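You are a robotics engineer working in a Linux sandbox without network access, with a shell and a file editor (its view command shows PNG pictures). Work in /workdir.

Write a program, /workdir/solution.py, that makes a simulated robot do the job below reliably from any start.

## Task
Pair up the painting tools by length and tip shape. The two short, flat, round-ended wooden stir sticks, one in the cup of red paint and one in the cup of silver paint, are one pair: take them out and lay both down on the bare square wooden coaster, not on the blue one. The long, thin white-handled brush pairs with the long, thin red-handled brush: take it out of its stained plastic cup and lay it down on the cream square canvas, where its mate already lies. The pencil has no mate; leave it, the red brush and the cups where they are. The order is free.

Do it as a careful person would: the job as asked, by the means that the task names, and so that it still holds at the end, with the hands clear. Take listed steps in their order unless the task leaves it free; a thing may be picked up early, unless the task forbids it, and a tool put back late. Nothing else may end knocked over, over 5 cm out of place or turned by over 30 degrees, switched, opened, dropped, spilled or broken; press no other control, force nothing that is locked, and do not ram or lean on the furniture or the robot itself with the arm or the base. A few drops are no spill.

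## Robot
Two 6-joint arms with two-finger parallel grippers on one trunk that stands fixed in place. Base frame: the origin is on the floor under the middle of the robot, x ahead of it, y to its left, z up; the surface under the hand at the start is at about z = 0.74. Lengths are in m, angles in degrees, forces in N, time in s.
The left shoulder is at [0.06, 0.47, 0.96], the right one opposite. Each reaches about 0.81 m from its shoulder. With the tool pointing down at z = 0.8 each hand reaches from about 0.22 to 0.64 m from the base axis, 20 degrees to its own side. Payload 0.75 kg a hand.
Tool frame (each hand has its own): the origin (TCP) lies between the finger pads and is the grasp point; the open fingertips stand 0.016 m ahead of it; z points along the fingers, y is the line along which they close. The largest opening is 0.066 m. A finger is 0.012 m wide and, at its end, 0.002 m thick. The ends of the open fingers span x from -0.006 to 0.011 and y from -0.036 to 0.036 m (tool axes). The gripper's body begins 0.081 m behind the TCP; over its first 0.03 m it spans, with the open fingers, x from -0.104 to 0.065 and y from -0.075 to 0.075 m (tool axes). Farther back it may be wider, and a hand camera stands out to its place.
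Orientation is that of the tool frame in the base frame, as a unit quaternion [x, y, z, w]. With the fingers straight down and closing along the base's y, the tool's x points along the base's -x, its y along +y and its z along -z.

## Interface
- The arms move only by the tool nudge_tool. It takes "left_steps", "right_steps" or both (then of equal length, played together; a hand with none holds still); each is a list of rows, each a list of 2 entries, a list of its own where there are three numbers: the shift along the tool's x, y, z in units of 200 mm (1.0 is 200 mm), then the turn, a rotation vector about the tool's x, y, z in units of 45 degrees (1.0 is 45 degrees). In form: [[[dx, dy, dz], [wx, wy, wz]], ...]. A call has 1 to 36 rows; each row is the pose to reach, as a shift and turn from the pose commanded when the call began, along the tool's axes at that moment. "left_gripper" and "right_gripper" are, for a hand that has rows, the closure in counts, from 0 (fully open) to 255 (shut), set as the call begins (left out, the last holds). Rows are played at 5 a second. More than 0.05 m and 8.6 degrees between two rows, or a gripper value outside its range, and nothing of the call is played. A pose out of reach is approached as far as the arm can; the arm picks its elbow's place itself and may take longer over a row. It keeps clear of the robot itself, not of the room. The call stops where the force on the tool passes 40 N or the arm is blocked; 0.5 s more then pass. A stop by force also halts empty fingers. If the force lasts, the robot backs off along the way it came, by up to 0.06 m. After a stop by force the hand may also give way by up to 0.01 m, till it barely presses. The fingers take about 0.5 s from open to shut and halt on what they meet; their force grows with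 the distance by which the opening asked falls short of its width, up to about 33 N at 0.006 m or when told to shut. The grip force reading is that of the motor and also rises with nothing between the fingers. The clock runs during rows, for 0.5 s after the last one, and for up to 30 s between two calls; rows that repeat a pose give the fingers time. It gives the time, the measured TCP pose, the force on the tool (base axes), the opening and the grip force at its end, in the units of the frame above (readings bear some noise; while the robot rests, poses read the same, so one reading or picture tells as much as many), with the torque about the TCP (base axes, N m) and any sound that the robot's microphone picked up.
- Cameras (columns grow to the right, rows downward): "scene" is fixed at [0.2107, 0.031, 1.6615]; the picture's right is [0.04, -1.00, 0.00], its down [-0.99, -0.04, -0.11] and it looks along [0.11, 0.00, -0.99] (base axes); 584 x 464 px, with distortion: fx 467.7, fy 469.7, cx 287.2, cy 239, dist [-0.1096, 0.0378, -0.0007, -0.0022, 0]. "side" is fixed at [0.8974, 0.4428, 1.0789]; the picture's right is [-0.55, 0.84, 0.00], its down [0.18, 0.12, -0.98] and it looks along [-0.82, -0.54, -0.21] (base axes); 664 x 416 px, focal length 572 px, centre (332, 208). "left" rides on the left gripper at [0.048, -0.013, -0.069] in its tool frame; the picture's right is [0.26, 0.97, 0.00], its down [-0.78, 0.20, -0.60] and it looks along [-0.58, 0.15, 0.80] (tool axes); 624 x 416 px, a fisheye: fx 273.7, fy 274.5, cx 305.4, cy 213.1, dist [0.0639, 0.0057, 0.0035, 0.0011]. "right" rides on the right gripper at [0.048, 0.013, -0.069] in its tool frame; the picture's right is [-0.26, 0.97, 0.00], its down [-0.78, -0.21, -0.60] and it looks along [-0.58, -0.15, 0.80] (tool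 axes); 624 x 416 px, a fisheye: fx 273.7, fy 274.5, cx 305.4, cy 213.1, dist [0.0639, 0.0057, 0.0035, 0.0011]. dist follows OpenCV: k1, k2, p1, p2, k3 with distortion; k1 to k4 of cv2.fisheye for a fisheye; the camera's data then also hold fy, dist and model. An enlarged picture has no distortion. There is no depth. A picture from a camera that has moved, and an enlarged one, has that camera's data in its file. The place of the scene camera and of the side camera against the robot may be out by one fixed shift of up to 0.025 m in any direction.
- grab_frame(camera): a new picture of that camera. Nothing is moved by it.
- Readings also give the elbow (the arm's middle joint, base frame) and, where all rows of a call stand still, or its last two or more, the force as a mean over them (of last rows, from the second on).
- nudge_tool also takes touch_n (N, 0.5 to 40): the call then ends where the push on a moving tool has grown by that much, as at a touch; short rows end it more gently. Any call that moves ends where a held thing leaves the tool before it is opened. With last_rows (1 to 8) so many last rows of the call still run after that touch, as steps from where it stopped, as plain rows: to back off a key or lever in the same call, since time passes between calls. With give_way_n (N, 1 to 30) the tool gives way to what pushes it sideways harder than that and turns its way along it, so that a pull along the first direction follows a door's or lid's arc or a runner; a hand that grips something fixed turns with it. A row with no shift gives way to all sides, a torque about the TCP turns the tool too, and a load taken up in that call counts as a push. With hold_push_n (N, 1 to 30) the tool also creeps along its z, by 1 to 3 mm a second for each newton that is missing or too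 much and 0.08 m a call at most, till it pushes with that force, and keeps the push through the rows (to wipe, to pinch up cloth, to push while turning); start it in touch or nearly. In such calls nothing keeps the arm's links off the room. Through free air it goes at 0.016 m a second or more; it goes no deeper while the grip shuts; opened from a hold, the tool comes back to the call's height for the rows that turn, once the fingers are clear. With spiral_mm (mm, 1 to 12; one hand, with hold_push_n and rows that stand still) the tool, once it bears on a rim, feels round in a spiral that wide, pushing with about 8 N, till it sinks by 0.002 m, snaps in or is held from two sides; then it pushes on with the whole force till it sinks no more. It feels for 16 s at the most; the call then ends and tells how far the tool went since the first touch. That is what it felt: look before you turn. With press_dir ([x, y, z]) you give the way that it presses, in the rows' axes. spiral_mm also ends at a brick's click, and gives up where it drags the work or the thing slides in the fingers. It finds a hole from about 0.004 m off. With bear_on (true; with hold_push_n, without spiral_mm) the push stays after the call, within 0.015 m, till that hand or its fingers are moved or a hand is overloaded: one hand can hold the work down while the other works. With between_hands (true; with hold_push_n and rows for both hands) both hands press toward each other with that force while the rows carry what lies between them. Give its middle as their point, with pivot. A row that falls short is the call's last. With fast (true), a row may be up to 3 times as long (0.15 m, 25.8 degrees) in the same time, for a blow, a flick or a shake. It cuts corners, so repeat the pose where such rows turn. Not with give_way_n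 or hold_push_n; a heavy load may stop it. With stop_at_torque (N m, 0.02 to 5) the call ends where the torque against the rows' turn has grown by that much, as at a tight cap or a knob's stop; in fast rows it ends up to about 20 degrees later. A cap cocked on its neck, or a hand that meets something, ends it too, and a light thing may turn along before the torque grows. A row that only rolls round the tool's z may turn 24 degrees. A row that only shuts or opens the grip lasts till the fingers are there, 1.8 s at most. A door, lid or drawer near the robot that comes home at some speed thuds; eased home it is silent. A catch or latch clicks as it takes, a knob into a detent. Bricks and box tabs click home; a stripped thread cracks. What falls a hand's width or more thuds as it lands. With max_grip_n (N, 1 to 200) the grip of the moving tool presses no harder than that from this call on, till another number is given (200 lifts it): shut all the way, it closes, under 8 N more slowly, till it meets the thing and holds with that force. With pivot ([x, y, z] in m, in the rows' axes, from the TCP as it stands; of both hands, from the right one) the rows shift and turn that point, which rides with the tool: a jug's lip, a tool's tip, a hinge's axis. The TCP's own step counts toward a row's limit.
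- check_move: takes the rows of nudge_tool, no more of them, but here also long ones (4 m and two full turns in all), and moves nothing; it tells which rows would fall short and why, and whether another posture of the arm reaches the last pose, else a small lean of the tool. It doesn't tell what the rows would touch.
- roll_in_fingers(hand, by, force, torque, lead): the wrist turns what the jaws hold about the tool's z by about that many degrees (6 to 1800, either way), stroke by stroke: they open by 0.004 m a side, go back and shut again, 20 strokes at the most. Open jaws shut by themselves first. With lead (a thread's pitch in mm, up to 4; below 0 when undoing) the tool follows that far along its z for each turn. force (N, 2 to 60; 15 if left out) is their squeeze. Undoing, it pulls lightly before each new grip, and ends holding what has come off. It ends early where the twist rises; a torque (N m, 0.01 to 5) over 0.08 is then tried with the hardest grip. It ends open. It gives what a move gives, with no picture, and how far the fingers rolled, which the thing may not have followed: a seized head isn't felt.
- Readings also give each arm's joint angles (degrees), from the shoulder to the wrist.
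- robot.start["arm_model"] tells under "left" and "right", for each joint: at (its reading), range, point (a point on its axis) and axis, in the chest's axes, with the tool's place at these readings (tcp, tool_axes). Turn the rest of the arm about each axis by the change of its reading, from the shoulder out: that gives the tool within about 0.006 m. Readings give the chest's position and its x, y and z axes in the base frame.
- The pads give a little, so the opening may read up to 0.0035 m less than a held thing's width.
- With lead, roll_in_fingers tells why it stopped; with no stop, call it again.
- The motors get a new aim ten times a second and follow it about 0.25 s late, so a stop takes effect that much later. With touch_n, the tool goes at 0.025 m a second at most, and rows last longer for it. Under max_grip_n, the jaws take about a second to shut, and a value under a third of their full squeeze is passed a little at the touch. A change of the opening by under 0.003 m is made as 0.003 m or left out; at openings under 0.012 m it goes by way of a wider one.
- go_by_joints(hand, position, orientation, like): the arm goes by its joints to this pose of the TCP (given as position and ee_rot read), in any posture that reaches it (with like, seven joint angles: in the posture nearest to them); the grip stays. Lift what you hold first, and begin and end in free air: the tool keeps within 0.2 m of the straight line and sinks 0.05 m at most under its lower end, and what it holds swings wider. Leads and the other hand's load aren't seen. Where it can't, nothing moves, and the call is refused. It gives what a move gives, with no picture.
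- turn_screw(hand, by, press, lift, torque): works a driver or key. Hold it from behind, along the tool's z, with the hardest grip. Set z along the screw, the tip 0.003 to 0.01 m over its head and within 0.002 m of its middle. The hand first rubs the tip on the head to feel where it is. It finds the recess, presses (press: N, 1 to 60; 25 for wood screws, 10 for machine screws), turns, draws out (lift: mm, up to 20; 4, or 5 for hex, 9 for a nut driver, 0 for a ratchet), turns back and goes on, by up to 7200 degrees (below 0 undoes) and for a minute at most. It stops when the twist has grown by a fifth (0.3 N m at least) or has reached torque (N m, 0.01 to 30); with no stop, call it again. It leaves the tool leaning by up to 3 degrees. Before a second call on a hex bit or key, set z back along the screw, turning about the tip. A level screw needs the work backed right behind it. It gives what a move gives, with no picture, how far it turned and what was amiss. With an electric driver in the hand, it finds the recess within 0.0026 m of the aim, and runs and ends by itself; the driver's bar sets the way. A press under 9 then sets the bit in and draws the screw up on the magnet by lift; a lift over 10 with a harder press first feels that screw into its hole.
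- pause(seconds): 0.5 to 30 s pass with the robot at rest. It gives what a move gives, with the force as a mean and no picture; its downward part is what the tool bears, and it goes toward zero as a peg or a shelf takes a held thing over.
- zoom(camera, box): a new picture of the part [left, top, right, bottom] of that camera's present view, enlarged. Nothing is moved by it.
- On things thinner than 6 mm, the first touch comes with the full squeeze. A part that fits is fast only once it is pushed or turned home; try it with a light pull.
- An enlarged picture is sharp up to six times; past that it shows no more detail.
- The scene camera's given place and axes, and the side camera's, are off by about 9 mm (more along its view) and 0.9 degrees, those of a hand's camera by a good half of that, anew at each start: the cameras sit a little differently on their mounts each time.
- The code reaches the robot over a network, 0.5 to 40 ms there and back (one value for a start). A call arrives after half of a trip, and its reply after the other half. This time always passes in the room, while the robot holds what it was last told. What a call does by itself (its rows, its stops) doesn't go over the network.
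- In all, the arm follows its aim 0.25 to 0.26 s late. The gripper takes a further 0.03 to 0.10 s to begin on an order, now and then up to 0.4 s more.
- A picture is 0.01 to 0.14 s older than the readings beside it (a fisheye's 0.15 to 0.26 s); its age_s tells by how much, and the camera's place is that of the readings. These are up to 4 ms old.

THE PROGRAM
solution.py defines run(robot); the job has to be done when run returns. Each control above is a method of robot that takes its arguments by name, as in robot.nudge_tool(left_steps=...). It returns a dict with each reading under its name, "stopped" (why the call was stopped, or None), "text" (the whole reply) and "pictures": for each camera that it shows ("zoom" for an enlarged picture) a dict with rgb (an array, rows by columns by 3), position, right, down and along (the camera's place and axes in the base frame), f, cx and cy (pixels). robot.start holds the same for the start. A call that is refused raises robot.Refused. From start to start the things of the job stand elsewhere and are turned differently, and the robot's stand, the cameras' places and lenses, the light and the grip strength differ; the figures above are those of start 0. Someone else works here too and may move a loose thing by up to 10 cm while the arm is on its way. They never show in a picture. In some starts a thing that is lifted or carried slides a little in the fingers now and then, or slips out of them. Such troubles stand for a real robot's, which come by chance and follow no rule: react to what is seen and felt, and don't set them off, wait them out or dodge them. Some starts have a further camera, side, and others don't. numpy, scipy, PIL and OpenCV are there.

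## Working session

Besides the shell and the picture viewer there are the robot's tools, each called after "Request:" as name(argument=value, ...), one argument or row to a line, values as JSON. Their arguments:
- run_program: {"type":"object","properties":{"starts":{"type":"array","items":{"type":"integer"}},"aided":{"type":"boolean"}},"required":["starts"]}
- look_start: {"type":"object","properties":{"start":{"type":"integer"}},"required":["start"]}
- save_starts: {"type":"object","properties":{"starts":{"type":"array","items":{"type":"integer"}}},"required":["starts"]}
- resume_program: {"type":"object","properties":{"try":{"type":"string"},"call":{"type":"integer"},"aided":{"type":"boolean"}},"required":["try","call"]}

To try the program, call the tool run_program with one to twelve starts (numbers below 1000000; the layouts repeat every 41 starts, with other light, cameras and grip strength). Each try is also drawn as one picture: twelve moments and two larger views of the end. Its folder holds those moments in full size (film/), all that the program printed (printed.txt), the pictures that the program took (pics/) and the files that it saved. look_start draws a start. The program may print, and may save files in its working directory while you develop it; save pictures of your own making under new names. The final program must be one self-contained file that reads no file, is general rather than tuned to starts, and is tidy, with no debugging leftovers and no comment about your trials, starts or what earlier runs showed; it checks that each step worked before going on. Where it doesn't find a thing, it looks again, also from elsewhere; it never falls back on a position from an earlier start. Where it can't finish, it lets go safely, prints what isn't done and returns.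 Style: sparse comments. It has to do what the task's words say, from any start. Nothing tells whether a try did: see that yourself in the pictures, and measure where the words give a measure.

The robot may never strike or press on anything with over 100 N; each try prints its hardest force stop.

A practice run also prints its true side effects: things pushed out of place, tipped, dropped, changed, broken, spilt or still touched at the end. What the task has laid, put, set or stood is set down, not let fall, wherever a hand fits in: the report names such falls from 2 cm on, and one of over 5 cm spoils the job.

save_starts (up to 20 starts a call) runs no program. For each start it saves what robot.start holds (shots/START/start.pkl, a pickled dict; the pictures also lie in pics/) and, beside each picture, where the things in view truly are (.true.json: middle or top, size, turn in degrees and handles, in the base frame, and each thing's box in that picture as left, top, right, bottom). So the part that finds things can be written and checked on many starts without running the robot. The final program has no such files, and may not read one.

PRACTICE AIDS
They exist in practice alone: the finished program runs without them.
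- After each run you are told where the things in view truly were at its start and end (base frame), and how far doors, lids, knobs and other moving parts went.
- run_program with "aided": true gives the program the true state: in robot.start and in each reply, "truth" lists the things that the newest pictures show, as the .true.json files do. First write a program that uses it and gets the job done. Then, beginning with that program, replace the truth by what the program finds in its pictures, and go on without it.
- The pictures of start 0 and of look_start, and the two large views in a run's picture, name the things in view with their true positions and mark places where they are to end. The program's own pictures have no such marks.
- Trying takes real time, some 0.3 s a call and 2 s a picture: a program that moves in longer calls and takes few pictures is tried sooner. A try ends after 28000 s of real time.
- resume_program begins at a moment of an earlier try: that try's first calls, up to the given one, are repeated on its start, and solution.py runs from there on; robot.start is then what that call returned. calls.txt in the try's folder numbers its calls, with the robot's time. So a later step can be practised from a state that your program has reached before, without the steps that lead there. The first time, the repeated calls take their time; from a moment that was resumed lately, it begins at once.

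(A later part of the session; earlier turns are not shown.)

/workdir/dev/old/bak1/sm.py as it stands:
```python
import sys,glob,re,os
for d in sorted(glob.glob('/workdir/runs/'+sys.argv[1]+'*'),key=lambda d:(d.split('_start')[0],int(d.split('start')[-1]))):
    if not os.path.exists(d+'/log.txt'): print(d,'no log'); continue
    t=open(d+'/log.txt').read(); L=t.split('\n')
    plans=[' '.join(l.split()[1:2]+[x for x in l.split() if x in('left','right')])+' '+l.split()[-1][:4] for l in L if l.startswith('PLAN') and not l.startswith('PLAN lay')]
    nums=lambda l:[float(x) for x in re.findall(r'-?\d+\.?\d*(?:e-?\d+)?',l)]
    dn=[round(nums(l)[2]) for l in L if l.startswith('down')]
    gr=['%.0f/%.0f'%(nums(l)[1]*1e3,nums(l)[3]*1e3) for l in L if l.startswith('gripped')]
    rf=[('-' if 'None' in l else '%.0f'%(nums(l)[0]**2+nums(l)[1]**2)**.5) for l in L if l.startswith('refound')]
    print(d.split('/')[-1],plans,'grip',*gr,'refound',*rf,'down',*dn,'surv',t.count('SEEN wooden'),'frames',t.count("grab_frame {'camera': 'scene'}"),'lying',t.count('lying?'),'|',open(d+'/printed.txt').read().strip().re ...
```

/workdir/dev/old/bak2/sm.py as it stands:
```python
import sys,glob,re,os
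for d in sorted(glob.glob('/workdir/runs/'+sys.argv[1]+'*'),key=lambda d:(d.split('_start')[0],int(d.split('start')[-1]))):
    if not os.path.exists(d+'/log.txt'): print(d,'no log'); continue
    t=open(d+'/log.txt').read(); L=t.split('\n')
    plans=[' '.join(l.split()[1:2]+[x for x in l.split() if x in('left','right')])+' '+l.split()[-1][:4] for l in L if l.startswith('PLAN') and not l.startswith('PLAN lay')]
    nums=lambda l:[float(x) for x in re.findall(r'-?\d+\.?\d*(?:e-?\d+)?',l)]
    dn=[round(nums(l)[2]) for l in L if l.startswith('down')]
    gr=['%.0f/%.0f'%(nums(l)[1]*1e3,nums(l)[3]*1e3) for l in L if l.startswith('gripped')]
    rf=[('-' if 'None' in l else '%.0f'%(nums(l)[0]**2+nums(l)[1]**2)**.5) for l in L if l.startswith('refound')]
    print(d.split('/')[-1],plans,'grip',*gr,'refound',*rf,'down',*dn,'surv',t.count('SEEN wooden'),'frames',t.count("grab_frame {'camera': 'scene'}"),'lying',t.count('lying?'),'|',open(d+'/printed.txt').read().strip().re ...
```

```bash
cd /workdir && python3 dev/sm.py $(ls runs | tail -1 | cut -c1-3)
```

```text
032_start87 surv 4 frames 4  | white l 70/50/0.0/0.0/0.028 c0.68 g5.0/54/4 rf3 dn-7  | silver r 50/20/0.0/0.0/0.028 c2.53 g8.4/20/2 rf5 dn-3  | red l 54/20/0.0/0.0/0.028 c1.42 g5.9/18/-4 rf8 dn1
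032_start106 surv 4 frames 4  | white l 62/50/0.0/0.0/0.028 c0.81 g5.2/50/-2 rf8 dn-3  | silver r 58/20/0.0/0.0/0.028 c0.94 g6.7/20/-1 rf7 dn-1  | red r 46/20/0.0/0.0/0.028 c1.17 g8.5/20/2 rf11 dn0
032_start126 surv 4 frames 4  | white l 74/50/0.0/0.0/0.028 c0.67 g6.0/52/4 rf11 dn-5  | silver r 54/20/0.0/0.0/0.028 c1.61 g7.2/23/-0 rf8 dn1  | red r 42/20/0.0/0.0/0.028 c2.19 g8.7/24/10 rf15 dn1
032_start137 surv 4 frames 8  | white l 66/50/0.0/0.0/0.028 c0.97 g5.8/53/2 rf6 dn-0  | silver r 54/20/0.0/0.0/0.028 c4.45 g7.5/22/1 rf2 dn2  | red r 34/20/0.0/0.0/0.028 c4.18 g8.8/27/3 rf8 dn-1
032_start148 surv 4 frames 4  | white l 62/50/0.0/0.0/0.028 c0.93 g5.1/51/-2 rf8 dn-8  | silver r 58/20/0.0/0.0/0.028 c0.92 g8.7/23/3 rf13 dn3  | red l 58/20/0.0/0.0/0.028 c0.53 g6.9/26/4 rf14 dn2
032_start206 surv 9 frames 16  | white l 66/50/0.0/0.0/0.028 c0.92 g5.0/49/-1 rf2 dn-4  | silver r 62/20/0.0/0.0/0.028 c14.2 g7.1/21/1 rf169 dn1  | silver r 78/25/0/0.0/0.028 c14.5 g8.5/27/17 rf18 rf16 [ stopped in row 6 (right hand): the force on the tool passed its limit] [ stopped in row 4 (right hand): the held thing left the tool; the comm]  | silver r 66/40/0/4.0/0.028 c37.7  | silver r 66/14/0/4.0/0.028 c39.8  | silver r 66/25/0/-4.0/0.028 c41.3 g8.5/29/22 rf13 dn0  | red r 34/20/0.0/0.0/0.028 c4.68 g8.7/24/7 rf11 dn0
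```

```bash
cd /workdir; ls dev runs | head -80; wc -l dev/*.py solution.py; grep -nE "^(SEEN|PLAN|down|refound|register)|guess wood|square wood" runs/032_start206/log.txt | head -80
```

```text
dev:
a.txt
b.txt
base0.py
build.sh
dbg.py
dims.py
drops.py
exp2.py
exp3.py
exp6.py
find.py
fing.py
fing2.py
fit.py
geom.py
hov.py
hovs.py
ident.py
ident0.pkl
ident1.pkl
ident10.pkl
ident15.pkl
ident2.pkl
ident4.pkl
job.py
lg.sh
m1.png
m2.png
mont.py
mounts.pkl
old
plan.py
rolls.py
sm.py
sq_stats.py
st_stats.py
stat.py
sub.py
sv.py
t_cups.py
t_first.py
t_fit.py
t_hov2.py
t_hov3.py
t_hover.py
t_laid.py
t_lib.py
t_plan.py
t_scene.py
t_seek.py
v.py

runs:
003_start0
004_start0
004_start1
004_start10
004_start15
004_start2
004_start4
005_start0
006_start1
006_start2
006_start3
006_start4
006_start5
006_start6
007_start7
008_start7
008_start8
008_start9
009_start10
009_start11
009_start12
009_start13
009_start14
009_start15
010_start16
010_start17
    13 dev/base0.py
    64 dev/dbg.py
    34 dev/dims.py
    29 dev/drops.py
    63 dev/exp2.py
    82 dev/exp3.py
    46 dev/exp6.py
   312 dev/find.py
    20 dev/fing.py
    47 dev/fing2.py
   449 dev/fit.py
   184 dev/geom.py
     8 dev/hov.py
    10 dev/hovs.py
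    66 dev/ident.py
   444 dev/job.py
    17 dev/mont.py
   251 dev/plan.py
    16 dev/rolls.py
    18 dev/sm.py
    24 dev/sq_stats.py
    26 dev/st_stats.py
    14 dev/stat.py
     4 dev/sub.py
     4 dev/sv.py
    43 dev/t_cups.py
    40 dev/t_first.py
    34 dev/t_fit.py
    26 dev/t_hov2.py
    43 dev/t_hov3.py
    35 dev/t_hover.py
    11 dev/t_laid.py
    23 dev/t_lib.py
    38 dev/t_plan.py
    21 dev/t_scene.py
    12 dev/t_seek.py
     5 dev/v.py
  1704 solution.py
  4280 total
5:  guess wooden coaster 0.7637 [ 0.622 -0.167  0.746]
7:  square wooden coaster [ 0.622 -0.167  0.746] [0.649 2.406 2.831] [-0.209 -0.108 -1.899] [0.748 0.559 0.744 0.481] 0.5891
8:  guess wooden coaster 0.7604 [ 0.59  -0.167  0.746]
10:  square wooden coaster [ 0.59  -0.167  0.746] [-1.739 -0.005  2.733] [-0.026  0.127  3.646] [0.941 0.659 0.18  0.499] 0.7143
11:  guess wooden coaster 0.6868 [ 0.718 -0.162  0.746]
13:  square wooden coaster [ 0.718 -0.162  0.746] [  1.419  -1.808 -11.315] [ 0.365  0.107 -1.236] [0.964 0.872 0.    0.975] 0.0
14:  guess wooden coaster 0.5147 [ 0.495 -0.177  0.746]
16:  square wooden coaster [ 0.495 -0.177  0.746] [-4.505 -0.739  3.986] [-0.424  0.637  5.401] [0.705 0.045 0.6   0.927] 0.1165
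17:  guess wooden coaster 0.485 [ 0.738 -0.033  0.746]
33:  guess wooden coaster 0.7704 [ 0.622 -0.165  0.746]
35:  square wooden coaster [ 0.622 -0.165  0.746] [0.461 0.025 3.551] [-0.065 -0.097 -2.069] [0.736 0.563 0.766 0.459] 0.5714
36:  guess wooden coaster 0.7635 [ 0.59  -0.167  0.746]
38:  square wooden coaster [ 0.59  -0.167  0.746] [-1.788  0.04   2.858] [-0.022  0.145  3.65 ] [0.94  0.673 0.182 0.494] 0.7143
39:  guess wooden coaster 0.6928 [ 0.718 -0.162  0.746]
41:  square wooden coaster [ 0.718 -0.162  0.746] [  1.478  -1.842 -11.426] [ 0.361  0.104 -1.245] [0.964 0.878 0.    0.975] 0.0
42:  guess wooden coaster 0.5258 [ 0.738 -0.033  0.746]
44:  square wooden coaster [ 0.738 -0.033  0.746] [-5.293  1.274 11.064] [-0.313 -0.308  3.818] [0.123 0.226 0.822 0.792] 0.9184
45:  guess wooden coaster 0.5222 [ 0.495 -0.177  0.746]
47:  square wooden coaster [ 0.495 -0.177  0.746] [-3.973 -1.171  2.511] [-0.567  0.876  5.288] [0.701 0.101 0.593 0.924] 0.1163
53:  guess wooden coaster 1.3844 [ 0.578 -0.018  0.746]
55:  square wooden coaster [ 0.578 -0.018  0.746] [ 2.06   1.776 -2.571] [-0.94   0.066 -1.499] [0.998 0.995 0.918 0.993] 1.0
56:  guess wooden coaster 0.9832 [ 0.735 -0.05   0.746]
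58:SEEN canvas [0.318 0.3   0.776] 0  False
59:SEEN wooden coaster [ 0.578 -0.017  0.746] 23  False
60:SEEN white brush [0.511 0.207 0.814] -161 True False
61:SEEN silver stir stick [ 0.339 -0.076  0.791] 99 True False
62:SEEN red stir stick [0.304 0.09  0.791] 40 True False
63:PLAN white brush 24 left 66 0.05 0.0/0.0/0.028 [0.325 0.255 0.776] 9.5747 0.0 0.9257
69:register [-3.857 -2.43   0.54 ] [-3.857 -2.43   0.   ]
83:PLAN lay white brush [0.321 0.252 0.776] 9.5747 0.0 0.8624
89:refound [0. 2. 0.] 0.0
90:register [0. 2. 0.] [-3.857 -0.43   0.   ]
96:down [ 0.098 -1.743 -4.463] [0.321 0.254 0.776] 9.5747
103:  guess wooden coaster 0.7699 [ 0.618 -0.165  0.746]
105:  square wooden coaster [ 0.618 -0.165  0.746] [ 1.721 -0.52   2.841] [-0.191  0.049 -2.038] [0.706 0.551 0.791 0.434] 0.5825
106:  guess wooden coaster 0.7546 [ 0.585 -0.167  0.746]
108:  square wooden coaster [ 0.585 -0.167  0.746] [-0.509 -0.482  2.34 ] [-0.006 -0.025  3.62 ] [0.939 0.662 0.185 0.478] 0.7143
109:  guess wooden coaster 0.6882 [ 0.712 -0.162  0.746]
111:  square wooden coaster [ 0.712 -0.162  0.746] [  2.734  -2.325 -11.607] [ 0.377  0.062 -1.225] [0.968 0.875 0.    0.976] 0.0
112:  guess wooden coaster 0.525 [ 0.733 -0.033  0.746]
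114:  square wooden coaster [ 0.733 -0.033  0.746] [-1.366 -0.352  5.942] [-0.124 -0.199  3.711] [0.11  0.133 0.819 0.797] 0.9191
115:  guess wooden coaster 0.5189 [ 0.492 -0.177  0.746]
117:  square wooden coaster [ 0.492 -0.177  0.746] [-6.185 -0.927  4.945] [-0.312  0.473  5.509] [0.715 0.032 0.603 0.935] 0.1151
132:SEEN canvas [0.314 0.299 0.776] 0  False
133:SEEN wooden coaster [ 0.62  -0.166  0.746] 4  False
134:SEEN white brush [0.319 0.255 0.78 ] 8 False True
135:SEEN silver stir stick [ 0.335 -0.076  0.791] 99 True False
136:SEEN red stir stick [0.3   0.089 0.791] 40 True False
137:PLAN silver stir stick 32 right 62 0.02 0.0/0.0/0.028 [ 0.627 -0.178  0.746] 28.9617 0.0 14.207
141:register [ 2.676 -1.484 -1.892] [-1.181 -1.914  0.   ]
155:PLAN lay silver stir stick [ 0.629 -0.179  0.746] 28.9617 0.0 13.8517
160:  square wooden coaster [ 0.615 -0.184  0.737] [ 1.455 -0.488  3.005] [-0.922  3.738 -1.588] [0.99  0.791 0.987 0.878] 1.0
161:  square wooden coaster [ 0.613 -0.132  0.737] [ 1.634 -5.706  3.141] [ 1.239  1.609 -0.783] [0.    0.86  0.861 0.595] 1.0
162:  square wooden coaster [ 0.611 -0.184  0.746] [ 3.978 -0.165 -2.91 ] [-0.756  5.584  2.376] [0.959 0.489 0.983 0.876] 1.0
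163:  square wooden coaster [ 0.609 -0.142  0.746] [ 4.38  -0.063 -1.396] [ 0.441  1.309 -0.941] [0.    0.854 0.832 0.541] 1.0
164:  square wooden coaster [ 0.609 -0.182  0.755] [ 3.45  -0.893 -1.384] [-0.372  0.99  -1.294] [0.    0.655 0.996 0.755] 0.9698
165:  square wooden coaster [ 0.573 -0.028  0.755] [  6.305  22.155 -10.538] [-1.258  1.482 -4.846] [0.989 0.992 0.9   0.991] 1.0
166:  square wooden coaster [ 0.575 -0.042  0.764] [-0.245 13.306 -6.522] [-5.686  0.702  1.007] [0.374 0.977 0.453 0.997] 0.9629
167:  square wooden coaster [ 0.605 -0.182  0.764] [ 3.7    0.422 -0.471] [-1.409  3.071 -1.646] [0.    0.526 0.997 0.715] 0.992
168:refound [-42.253 163.278   2.02 ] 19.1531
172:  guess wooden coaster 0.7659 [ 0.62  -0.167  0.746]
174:  square wooden coaster [ 0.62  -0.167  0.746] [2.111 0.219 1.937] [-0.297  0.054 -1.879] [0.703 0.552 0.739 0.436] 0.622
175:  guess wooden coaster 0.6731 [ 0.715 -0.162  0.746]
177:  square wooden coaster [ 0.715 -0.162  0.746] [  2.615  -3.689 -11.05 ] [ 0.44   0.107 -1.227] [0.963 0.881 0.    0.975] 0.0
178:  guess wooden coaster 0.5208 [ 0.735 -0.035  0.746]
180:  square wooden coaster [ 0.735 -0.035  0.746] [-1.178  0.666  5.9  ] [-0.188 -0.225  3.655] [0.08  0.178 0.822 0.796] 0.9205
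181:  guess wooden coaster 0.4659 [ 0.517 -0.182  0.746]
195:  guess wooden coaster 0.769 [ 0.62  -0.167  0.746]
197:  square wooden coaster [ 0.62  -0.167  0.746] [1.923 0.353 2.541] [-0.275  0.022 -1.962] [0.712 0.554 0.745 0.439] 0.6124
198:  guess wooden coaster 0.6737 [ 0.715 -0.162  0.746]
200:  square wooden coaster [ 0.715 -0.162  0.746] [  2.645  -3.708 -11.109] [ 0.445  0.107 -1.224] [0.962 0.879 0.    0.975] 0.0
201:  guess wooden coaster 0.5246 [ 0.735 -0.033  0.746]
203:  square wooden coaster [ 0.735 -0.033  0.746] [-0.99  -1.929  5.537] [-0.162 -0.218  3.667] [0.111 0.199 0.829 0.792] 0.9199
204:  guess wooden coaster 0.4631 [ 0.517 -0.182  0.746]
208:  guess wooden coaster 1.2194 [0.583 0.007 0.746]
210:  square wooden coaster [0.583 0.007 0.746] [ 7.312 -5.85  -6.811] [ 2.683 -0.935  0.572] [0.965 0.994 0.991 0.994] 1.0
211:  guess wooden coaster 0.8808 [ 0.747 -0.018  0.746]
213:SEEN canvas [0.317 0.298 0.776] 0  False
214:SEEN wooden coaster [0.586 0.004 0.746] 28  False
215:SEEN white brush [0.321 0.254 0.78 ] 8 False True
```

```bash
cd /workdir; cat dev/job.py
```

```text
class Interrupted(Exception):
    pass


class Hand:
    def __init__(self, robot, name):
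        start = robot.start
        self.robot, self.name, self.side = robot, name, 1 if name == "left" else -1
        self.reach = Reach(start["arm_model"][name], np.array(start["chest position"]))
        self.read(start)
        self.aim = (self.p, self.axes)
        self.hold, self.parked = None, False
        self.camera = HandCamera(robot, self)

    def read(self, reply):
        self.p = np.array(reply[self.name + "_position"], float)
        self.axes = Rotation.from_quat(reply[self.name + "_ee_rot"]).as_matrix()
        self.gap, self.force = reply[self.name + "_finger_gap"], reply[self.name + "_force"]

    def play(self, poses, gap=None, **options):
        self.parked = False
        if gap is not None:
            options[self.name + "_gripper"] = int(round(255 * (1 - gap / OPEN)))
        poses = [self.reach.ease(*pose) for pose in poses]
        for first in range(0, len(poses), 36):
            part, (p0, axes0) = poses[first:first + 36], self.aim
            rows = [[(axes0.T @ (p - p0) / 0.2).tolist(), (turn_vector(axes0.T @ axes) / (np.pi / 4)).tolist()]
                    for p, axes in part]
            try:
                reply = self.robot.nudge_tool(**{self.name + "_steps": rows}, **options)
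            except self.robot.Refused as why:
                raise Interrupted(why) from None
            self.read(reply)
            self.aim, trouble = part[-1], reply["stopped"]
            LOG('  move', self.name, len(rows), self.p, (self.p - self.aim[0]) * 1e3, np.degrees(np.linalg.norm(turn_vector(self.axes.T @ self.aim[1]))), self.gap, reply[self.name + '_force'], reply['stopped'], reply['time_s'])
            if np.linalg.norm(self.aim[0] - self.p) > 0.045 or np.linalg.norm(turn_vector(self.axes.T @ self.aim[1])) > 0.2:
                trouble = trouble or "the arm fell short"
            if trouble and ("left the tool" in trouble or (self.hold and self.gap < 0.002)):
                self.hold, trouble = None, "it slipped out of the fingers"
            if trouble:
                self.aim = (self.p, self.axes)
                raise Interrupted(trouble)

    def route(self, waypoints, step, start=None):
        poses = [start or self.aim]
        for p, axes in waypoints:
            poses += self.reach.path(*poses[-1], p, axes, step)
        return poses[1:] + poses[-1:]

    def go(self, *waypoints, step=0.03, **options):
        self.play(self.route(waypoints, step), **options)

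    def fingers(self, gap, rows=3, **options):
        self.play([self.aim] * rows, gap=gap, **options)

    def offset(self, p, axes):
        """The pose to command so that the trailing arm comes to rest at this one."""
        lag = self.aim[0] - self.p
        return p + unit(lag) * min(np.linalg.norm(lag), 0.03), axes @ self.axes.T @ self.aim[1]

    def held_up(self):
        return self.p[2] - self.aim[0][2] > 0.016

    def settle(self, p, axes, within):
        for _ in range(2):
            self.go(self.offset(p, axes), step=0.015)
            if np.linalg.norm(self.p - p) < within or self.held_up():
                break

    def centre(self, p):
        """Brings the fingers round p, closely from side to side: a stick that one finger pushes along the rim rolls."""
        for _ in range(6):
            error = self.axes.T @ (p - self.p)
            LOG('  centre', error * 1e3)
            wrong = np.abs(error) > (0.006, 0.0012, 0.005)
            if not wrong.any():
                break
            self.go((self.aim[0] + self.axes @ (error * wrong * (0.7, 1.0, 0.7)), self.aim[1]))

    def rise(self, shift, step=0.012):
        """Friction holds the arm back when it starts upward, so it is asked again for what it lacks."""
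        goal = self.p + shift
        self.go((self.aim[0] + shift, self.aim[1]), step=step)
        if goal[2] - self.p[2] > 0.005:
            self.go((self.aim[0] + UP * (goal[2] - self.p[2]), self.aim[1]), step=step)

    def sink(self, p, axes, firmness=1.0):
        """Goes down past p in short steps, until the arm trails and pushes more than it does in free air."""
        target, axes = self.offset(p, axes)
        target[2] = min(target[2], p[2] - 0.004)
        loads = []
        for height in np.arange(0.007, -0.03, -0.004):
            self.go((target + UP * height, axes), step=0.005)
            loads.append((self.p[2] - self.aim[0][2]) / 0.003 + self.force[2] / 5)
            if loads[-1] - min(loads) > firmness or self.held_up():
                return
        raise Interrupted("the fingers feel nothing under them")

    def let_go(self):
        """Takes the push off the surface, opens and lifts clear."""
        self.hold = None
        self.go((self.p + UP * 0.008, self.axes))
        self.fingers(LOOSE)
        self.rise(UP * 0.05, step=0.03)

    def back_off(self):
        try:
            if not self.hold:
                self.fingers(max(self.gap, LOOSE))
            self.rise(UP * 0.03)
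        except Interrupted as why:
            print(f"{self.name} hand: {why}")

    def travel(self, p, axes, height=0.94, **options):
        p0, axes0 = self.aim
        self.go(self.reach.ease(np.r_[p0[:2], max(p0[2], height)], axes0), (np.r_[p[:2], max(p[2], height)], axes),
                (p, axes), step=0.04, **options)

    def park(self):
        """Out of the fixed camera's view of the table; low if there is something to drop."""
        for _ in range(3):
            if self.parked:
                return
            try:
                if self.hold:
                    self.travel(*self.hold.laying(np.array([0.33, 0.5 * self.side, 0.86]), 90 - 90 * np.sign(self.hold.angle), 0.0))
                else:
                    self.travel(np.array([0.27, 0.58 * self.side, 1.05]), tool_axes(0, 0), 0.97, gap=OPEN)
                    if np.linalg.norm(self.p - self.aim[0]) > 0.015:
                        self.aim = (self.p, self.axes)
                self.parked = True
            except Interrupted as why:
                print(f"{self.name} hand: {why}")
                self.back_off()


class Job:
    def __init__(self, robot):
        self.hands = [Hand(robot, name) for name in ("right", "left")]
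        self.scene = Camera(robot, "scene")
        self.layout, self.first_picture = Layout(), None
        self.shifts, self.cups = [], {}
        self.tries, self.pinches = dict.fromkeys(TOOLS, 0), {tool: [] for tool in TOOLS}
        self.handled, self.unlaid = set(), set()

    def viewpoints(self):
        """The fixed camera, then the free hands' cameras from above the table."""
        for hand in self.hands:
            hand.park()
        yield self.scene
        yield self.scene
        for x, y, tilt in ((0.46, 0.1, 12), (0.3, 0.22, -10), (0.42, 0.03, -6), (0.46, 0.28, 8)):
            for hand in self.hands:
                if hand.hold:
                    continue
                try:
                    hand.travel(np.array([x, y * hand.side, 0.99]), tool_axes(-15 * hand.side, tilt))
                except Interrupted as why:
                    print(f"{hand.name} hand: {why}")
                hand.camera.calibrate()
                yield hand.camera
                hand.park()

    def find_tool(self, camera, frame, tool, cups, close_ups, layout):
        """A tool that was seen in its cup stands in no other, and can lie only where the picture has changed."""
        squares, rods = {**self.layout.squares, **layout.squares}, {**self.layout.rods, **layout.rods}
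        if tool in self.cups:
            cups = [cup for cup in cups if np.linalg.norm((cup[1] - self.cups[tool])[:2]) < 0.14]
            if camera is self.scene:
                frame.changed = ramp(np.abs(frame.image - self.first_picture).max(-1), 0.04, 0.12)

        def credible(rod):
            """It is no part of another kind of tool, and only a camera that sees its square says if it is on it."""
            if any(rod.runs_along(other) for other in rods.values() if other.tool.flat != tool.flat):
                return False
            return tool.goal in close_ups or tool.goal not in squares or not squares[tool.goal].covers(rod.middle, 0.02)

        laid = seek_laid(*close_ups[tool.goal], tool) if tool in self.handled and tool.goal in close_ups else ()
        lying = (found for found in seek_lying(camera, frame, tool, squares.values()) if credible(found[1]))
        return likeliest(chain(laid, seek_standing(camera, cups, tool), lying))

    def look(self, camera, layout, wanted):
        """Adds to the layout what this camera shows of the things that it lacks."""
        frame, close_ups, before = camera.frame(), {}, {*layout.squares, *layout.rods}
        KEEP('survey', None)
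        cups = find_cups(frame)
        for surface in (COASTER, CANVAS):
            if surface not in layout.squares or any(t.goal is surface and t not in layout.rods for t in wanted):
                square, edges = find_square(camera, frame, surface)
                if square:
                    edges.view.origin = edges.view.origin + layout.squares.setdefault(surface, square).centre - square.centre
                    close_ups[surface] = layout.squares[surface], edges
        if self.first_picture is None:
            self.first_picture = frame.image
        if not len(layout.busy):
            layout.busy, layout.bulky = find_clutter(frame)
            layout.cups = [place for value, place, _ in cups if value > 0.45 and not any(
                square.covers(frame.view.at_height(place, square.centre[2])) for square in layout.squares.values())]
        for tool in wanted:
            rod = layout.rods.get(tool) or self.find_tool(camera, frame, tool, cups, close_ups, layout)
            if rod:
                layout.add(rod)
                if rod.standing:
                    self.cups[tool] = rod.rim
        if camera is not self.scene:
            layout.by_hand |= {*layout.squares, *layout.rods} - before

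    def survey(self):
        layout = Layout()
        for camera in self.viewpoints():
            held = [hand.hold.tool for hand in self.hands if hand.hold]
            wanted = [tool for tool in TOOLS if tool not in held]
            self.look(camera, layout, wanted)
            if all(tool.goal in layout.squares for tool in held) and (held or all(map(layout.knows, wanted))):
                break
        layout.cups += self.cups.values()
        layout.recall(self.layout)
        self.layout = layout
        for hand in self.hands:
            hand.park()
        SURVEY(self)

    def register(self, thing, mapped, measured):
        """Moves the map, and the fixed camera with it, toward where a hand has found a thing."""
        if thing in self.layout.by_hand:
            return
        self.shifts.append(np.clip(self.scene.shift + (measured - mapped) * [1, 1, 0], -0.07, 0.07))
        usual = np.median(self.shifts, 0)
        by = usual + np.clip(self.shifts[-1] - usual, -0.015, 0.015) - self.scene.shift
        self.scene.shift = self.scene.shift + by
        self.cups = {tool: rim + by for tool, rim in self.cups.items()}
        self.layout.shift(by)
        LOG('register', (measured - mapped) * 1e3, self.scene.shift * 1e3)

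    def plan(self, tool, options):
        layout = self.layout
        terrain, square = Terrain(layout, tool), layout.squares[tool.goal]
        company = layout.company(tool)
        mates = [other for other in TOOLS if other is not tool and other.goal is tool.goal and not layout.done(other)]
        if not mates or len(company):
            return best_plan(terrain, options, lanes(tool, square, company, False))
        mate = mates[0]
        mate_terrain = Terrain(layout, mate)
        mate_options = grips(self.hands, mate_terrain, layout.rods[mate]) if mate in layout.rods else []

        def afterwards(spot, azimuth):
            opposite = [(0.0, 2 * square.centre - spot, azimuth + flip) for flip in (0, 180)]
            plan = best_plan(mate_terrain, mate_options, opposite)
            return min(plan.cost, 12.0) if plan else 12.0

        return best_plan(terrain, options, lanes(tool, square, company, True), afterwards)

    def sight(self, hand, rod, spread, angle):
        edges = hand.camera.close_up(rod.extent(), 2 * spread[0])
        KEEP('sight ' + rod.tool.name, hand)
        seen, support = locate_rod(edges, rod, spread, angle)
        if support < 0.5:
            return None
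        return seen if seen.standing else Rod.between(seen.tool, seen.tip, seen.at(seen.tool.length))

    def fetch(self, hand, hold):
        """Closes in on a tool, looking again at each stage, then grips it and lifts it clear."""
        tool = hold.tool
        mapped = self.layout.rods[tool]
        p, axes = hold.taking(mapped)
        hand.travel(p - axes[:, 2] * STAND_OFF, axes, gap=OPEN)
        hand.camera.calibrate()
        doubt = min(0.014 + 0.008 * self.tries[tool] + 0.006 * (not self.shifts), 0.038)
        rod = self.sight(hand, mapped, [doubt, doubt, 0.008], 4.0)
        if not rod and not mapped.standing:
            rod = self.sight(hand, mapped, [0.02, 0.02, 0.02], (11.0, 11.0, 5.0))
        if not rod:
            raise Interrupted("it is not where it was seen")
        if rod.standing:
            self.register(tool, mapped.rim, rod.rim)
        else:
            self.pinches[tool].append(hold)
        p, axes = hold.taking(rod)
        hand.settle(p - axes[:, 2] * (0.043 if rod.standing else 0.06), axes, 0.01)
        rod = self.sight(hand, rod, [0.007] * 3, 1.5)
        if not rod:
            raise Interrupted("it is not where it was seen")
        if not rod.standing:
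            hand.fingers(hold.gap + 0.0003 * abs(hold.skew))
        p, axes = hold.taking(rod)
        hand.settle(p - axes[:, 2] * (0.0 if rod.standing else 0.018), axes, 0.007)
        if hand.held_up():
            raise Interrupted("something is in the fingers' way")
        rod = self.sight(hand, rod, [0.004] * 3, 1.5) or rod
        p = rod.at(hold.station) - axes[:, 2] * hold.depth
        if rod.standing:
            hand.centre(p)
        else:
            hand.sink(p, axes, 1.3)
        TRUTH('open', hand, hold)
        self.handled.add(tool)
        hand.fingers(0.0, rows=7, max_grip_n=15 if rod.standing else 22)
        TRUTH('closed', hand, hold)
        if not 0.003 < hand.gap < 0.013:
            raise Interrupted("the fingers missed it")
        hand.hold = Hold.of(rod, hand.p, hand.axes)
        LOG('gripped', hand.gap, hand.hold.station, hand.hold.angle, hand.hold.depth)
        del self.layout.rods[tool]
        self.unlaid.add(tool)
        hand.rise(way_out(rod))

    def carry(self, plan):
        """Takes the held tool to just over its place, never higher than what is still ahead calls for.

        The arm hangs below its aim wherever the shoulder has to lift.
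        """
        hand, hold, terrain = plan.hand, plan.hand.hold, Terrain(self.layout, plan.hold.tool)
        p, axes = hold.laying(plan.spot, plan.azimuth, plan.dip)
        hover = p + UP * (HOVER + 0.0012 * plan.dip)
        poses = [(hand.p, hand.axes)] + hand.reach.path(hand.p, hand.axes, hover, axes, 0.015)
        droop = UP * 0.1 * np.abs(np.linspace(0, hold.tool.length, 17) - hold.station)[:, None]
        lowest = [q[2] + 0.02 - min(terrain.low.room(np.vstack([hold.rod_in(q, a).spine() - droop, q + FINGER_ENDS @ a.T])),
                                    terrain.tall.room(q + HAND_BODY @ a.T)) for q, a in poses]
        heights = [max(hand.p[2] - 0.015 * k, hover[2], *lowest[max(k - 1, 0):]) for k in range(len(poses))]
        LOG('carry heights', np.round((np.array(heights) - hover[2]) * 1e3).astype(int))
        if heights[0] > hand.p[2] + 0.005:
            hand.rise(UP * (heights[0] - hand.p[2]), step=0.02)
        poses = [(np.r_[q[:2], z], a) for (q, a), z in zip(poses, heights)]
        sags = np.diff([hand.reach.solve(*pose)[0][0] for pose in poses]) < 0
        hand.go(*[(q + UP * SAG * sag, a) for (q, a), sag in zip(poses[1:], sags)], (hover, axes), step=0.025)

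    def set_down(self, plan, level=np.eye(3)):
        hand = plan.hand
        p, axes = hand.hold.laying(plan.spot, plan.azimuth, plan.dip)
        axes = level.T @ axes
        hand.settle(p + UP * 0.02, axes, 0.005)
        self.unlaid.discard(hand.hold.tool)
        hand.sink(p, axes)
        self.layout.add(Rod.through(hand.hold.tool, plan.spot + UP * hand.hold.tool.half_thick, plan.azimuth, 0.0))
        LOG('down', (hand.p - p) * 1e3, plan.spot, plan.azimuth)
        TRUTH('down', hand, hand.hold)
        hand.let_go()

    def deliver(self, hand):
        """Lays the held tool in its place. Looks the table over again if that place is not where it was."""
        tool, confirmed = hand.hold.tool, False
        for _ in range(4):
            plan = hand.hold and self.plan(tool, [(0.0, hand, hand.hold)])
            if not plan:
                return
            LOG('PLAN lay', tool.name, plan.spot, plan.azimuth, plan.dip, plan.cost)
            self.carry(plan)
            mapped = self.layout.squares[tool.goal]
            square, level = (refind_coaster if tool.goal is COASTER else refind_canvas)(hand.camera, mapped)
            KEEP('hover ' + tool.name, hand)
            TRUTH('hover', hand, hand.hold)
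            turned = wrap(bearing(square.axes[:, 0]) - bearing(mapped.axes[:, 0])) if square else np.inf
            LOG('refound', square and (square.centre - mapped.centre) * 1e3, turned)
            if abs(turned) < 15 and np.linalg.norm(square.centre - mapped.centre) < (0.06 if confirmed else 0.035):
                self.register(tool.goal, mapped.centre, square.centre)
                spot = square.place(mapped.local(plan.spot))
                return self.set_down(plan._replace(spot=spot, azimuth=plan.azimuth + turned), level)
            if confirmed:
                return self.set_down(plan)
            self.survey()
            confirmed = np.linalg.norm(self.layout.squares[tool.goal].centre - mapped.centre) < 0.008

    def put_aside(self, hand):
        """Lays the held tool on a clear part of the table, where both hands may reach it."""
        tool, layout = hand.hold.tool, self.layout
        taken = cKDTree(np.vstack([layout.busy] + [square.spread(1.0, 30) for square in layout.squares.values()])[:, :2])
        places = []
        for spot in lattice(np.arange(0.3, 0.6, 0.03), np.arange(-0.45, 0.46, 0.03), (TABLE,)):
            for azimuth in range(0, 360, 30):
                gap = taken.query(Rod.through(tool, spot, azimuth, 0.0).spine()[:, :2])[0].min()
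                places.append((4 * np.linalg.norm(spot[:2] - [0.4, 0.0]) + 9 * ramp(gap, 0.03, 0.0), spot, azimuth))
        plan = best_plan(Terrain(layout, tool), [(0.0, hand, hand.hold)], sorted(places, key=itemgetter(0)))
        if plan:
            self.carry(plan)
            self.set_down(plan)

    def abandon(self, hand):
        """The last resort: the held tool goes straight down onto whatever is under it."""
        rod = hand.hold.rod_in(hand.p, hand.axes)
        with contextlib.suppress(Interrupted):
            hand.go(hand.hold.laying(np.r_[rod.middle[:2], TABLE], bearing(rod.axes[:, 0]), 0.0), step=0.005, touch_n=15)
        hand.let_go()

    def move(self, hand, hold):
        self.tries[hold.tool] += 1
        for step in [partial(self.fetch, hold=hold)] + [self.deliver] * 3 + [self.put_aside] * 3 + [self.abandon]:
            try:
                step(hand)
            except Interrupted as why:
                print(f"{hold.tool.name}: {why}")
                hand.back_off()
            if not hand.hold:
                break

    def wanting(self, tool):
        """A tool that only fell into its place is laid there afresh."""
        if self.layout.done(tool):
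            return tool in self.unlaid and len(self.pinches[tool]) < 3 and self.tries[tool] < 9
        return self.layout.knows(tool) and self.tries[tool] < 9

    def next_grip(self):
        """If no grip suits the tool's place as well, it is taken anyhow, to be put aside and taken anew."""
        for tool in filter(self.wanting, TOOLS):
            options = grips(self.hands, Terrain(self.layout, tool), self.layout.rods[tool], self.pinches[tool])
            plan = self.plan(tool, options)
            LOG('PLAN', tool.name, len(options), *((plan.hand.name, plan.hold.angle, plan.hold.station, f'{plan.hold.skew}/{plan.hold.cant}/{plan.hold.gap}', plan.spot, plan.azimuth, plan.dip, plan.cost) if plan else ()))
            if plan:
                return plan.hand, plan.hold
            if options and not self.layout.done(tool):
                return options[0][1:]
        return None

    def work(self):
        while True:
            self.survey()
            grip = self.next_grip()
            if not grip:
                break
            self.move(*grip)

    def give_up(self):
        for hand in self.hands:
            with contextlib.suppress(Interrupted):
                if hand.hold:
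                    self.abandon(hand)
            hand.park()

    def report(self):
        for tool in TOOLS:
            if not self.layout.done(tool) or tool in self.layout.unseen:
                print(f"Not done: the {tool.name} is not seen lying on the {tool.goal.name}.")


def run(robot):
    job = Job(robot)
    try:
        job.work()
    except Exception as error:
        LOG('CRASH', __import__('traceback').format_exc())
        print(f"Stopped early: {error!r}")
        job.give_up()
    job.report()
```

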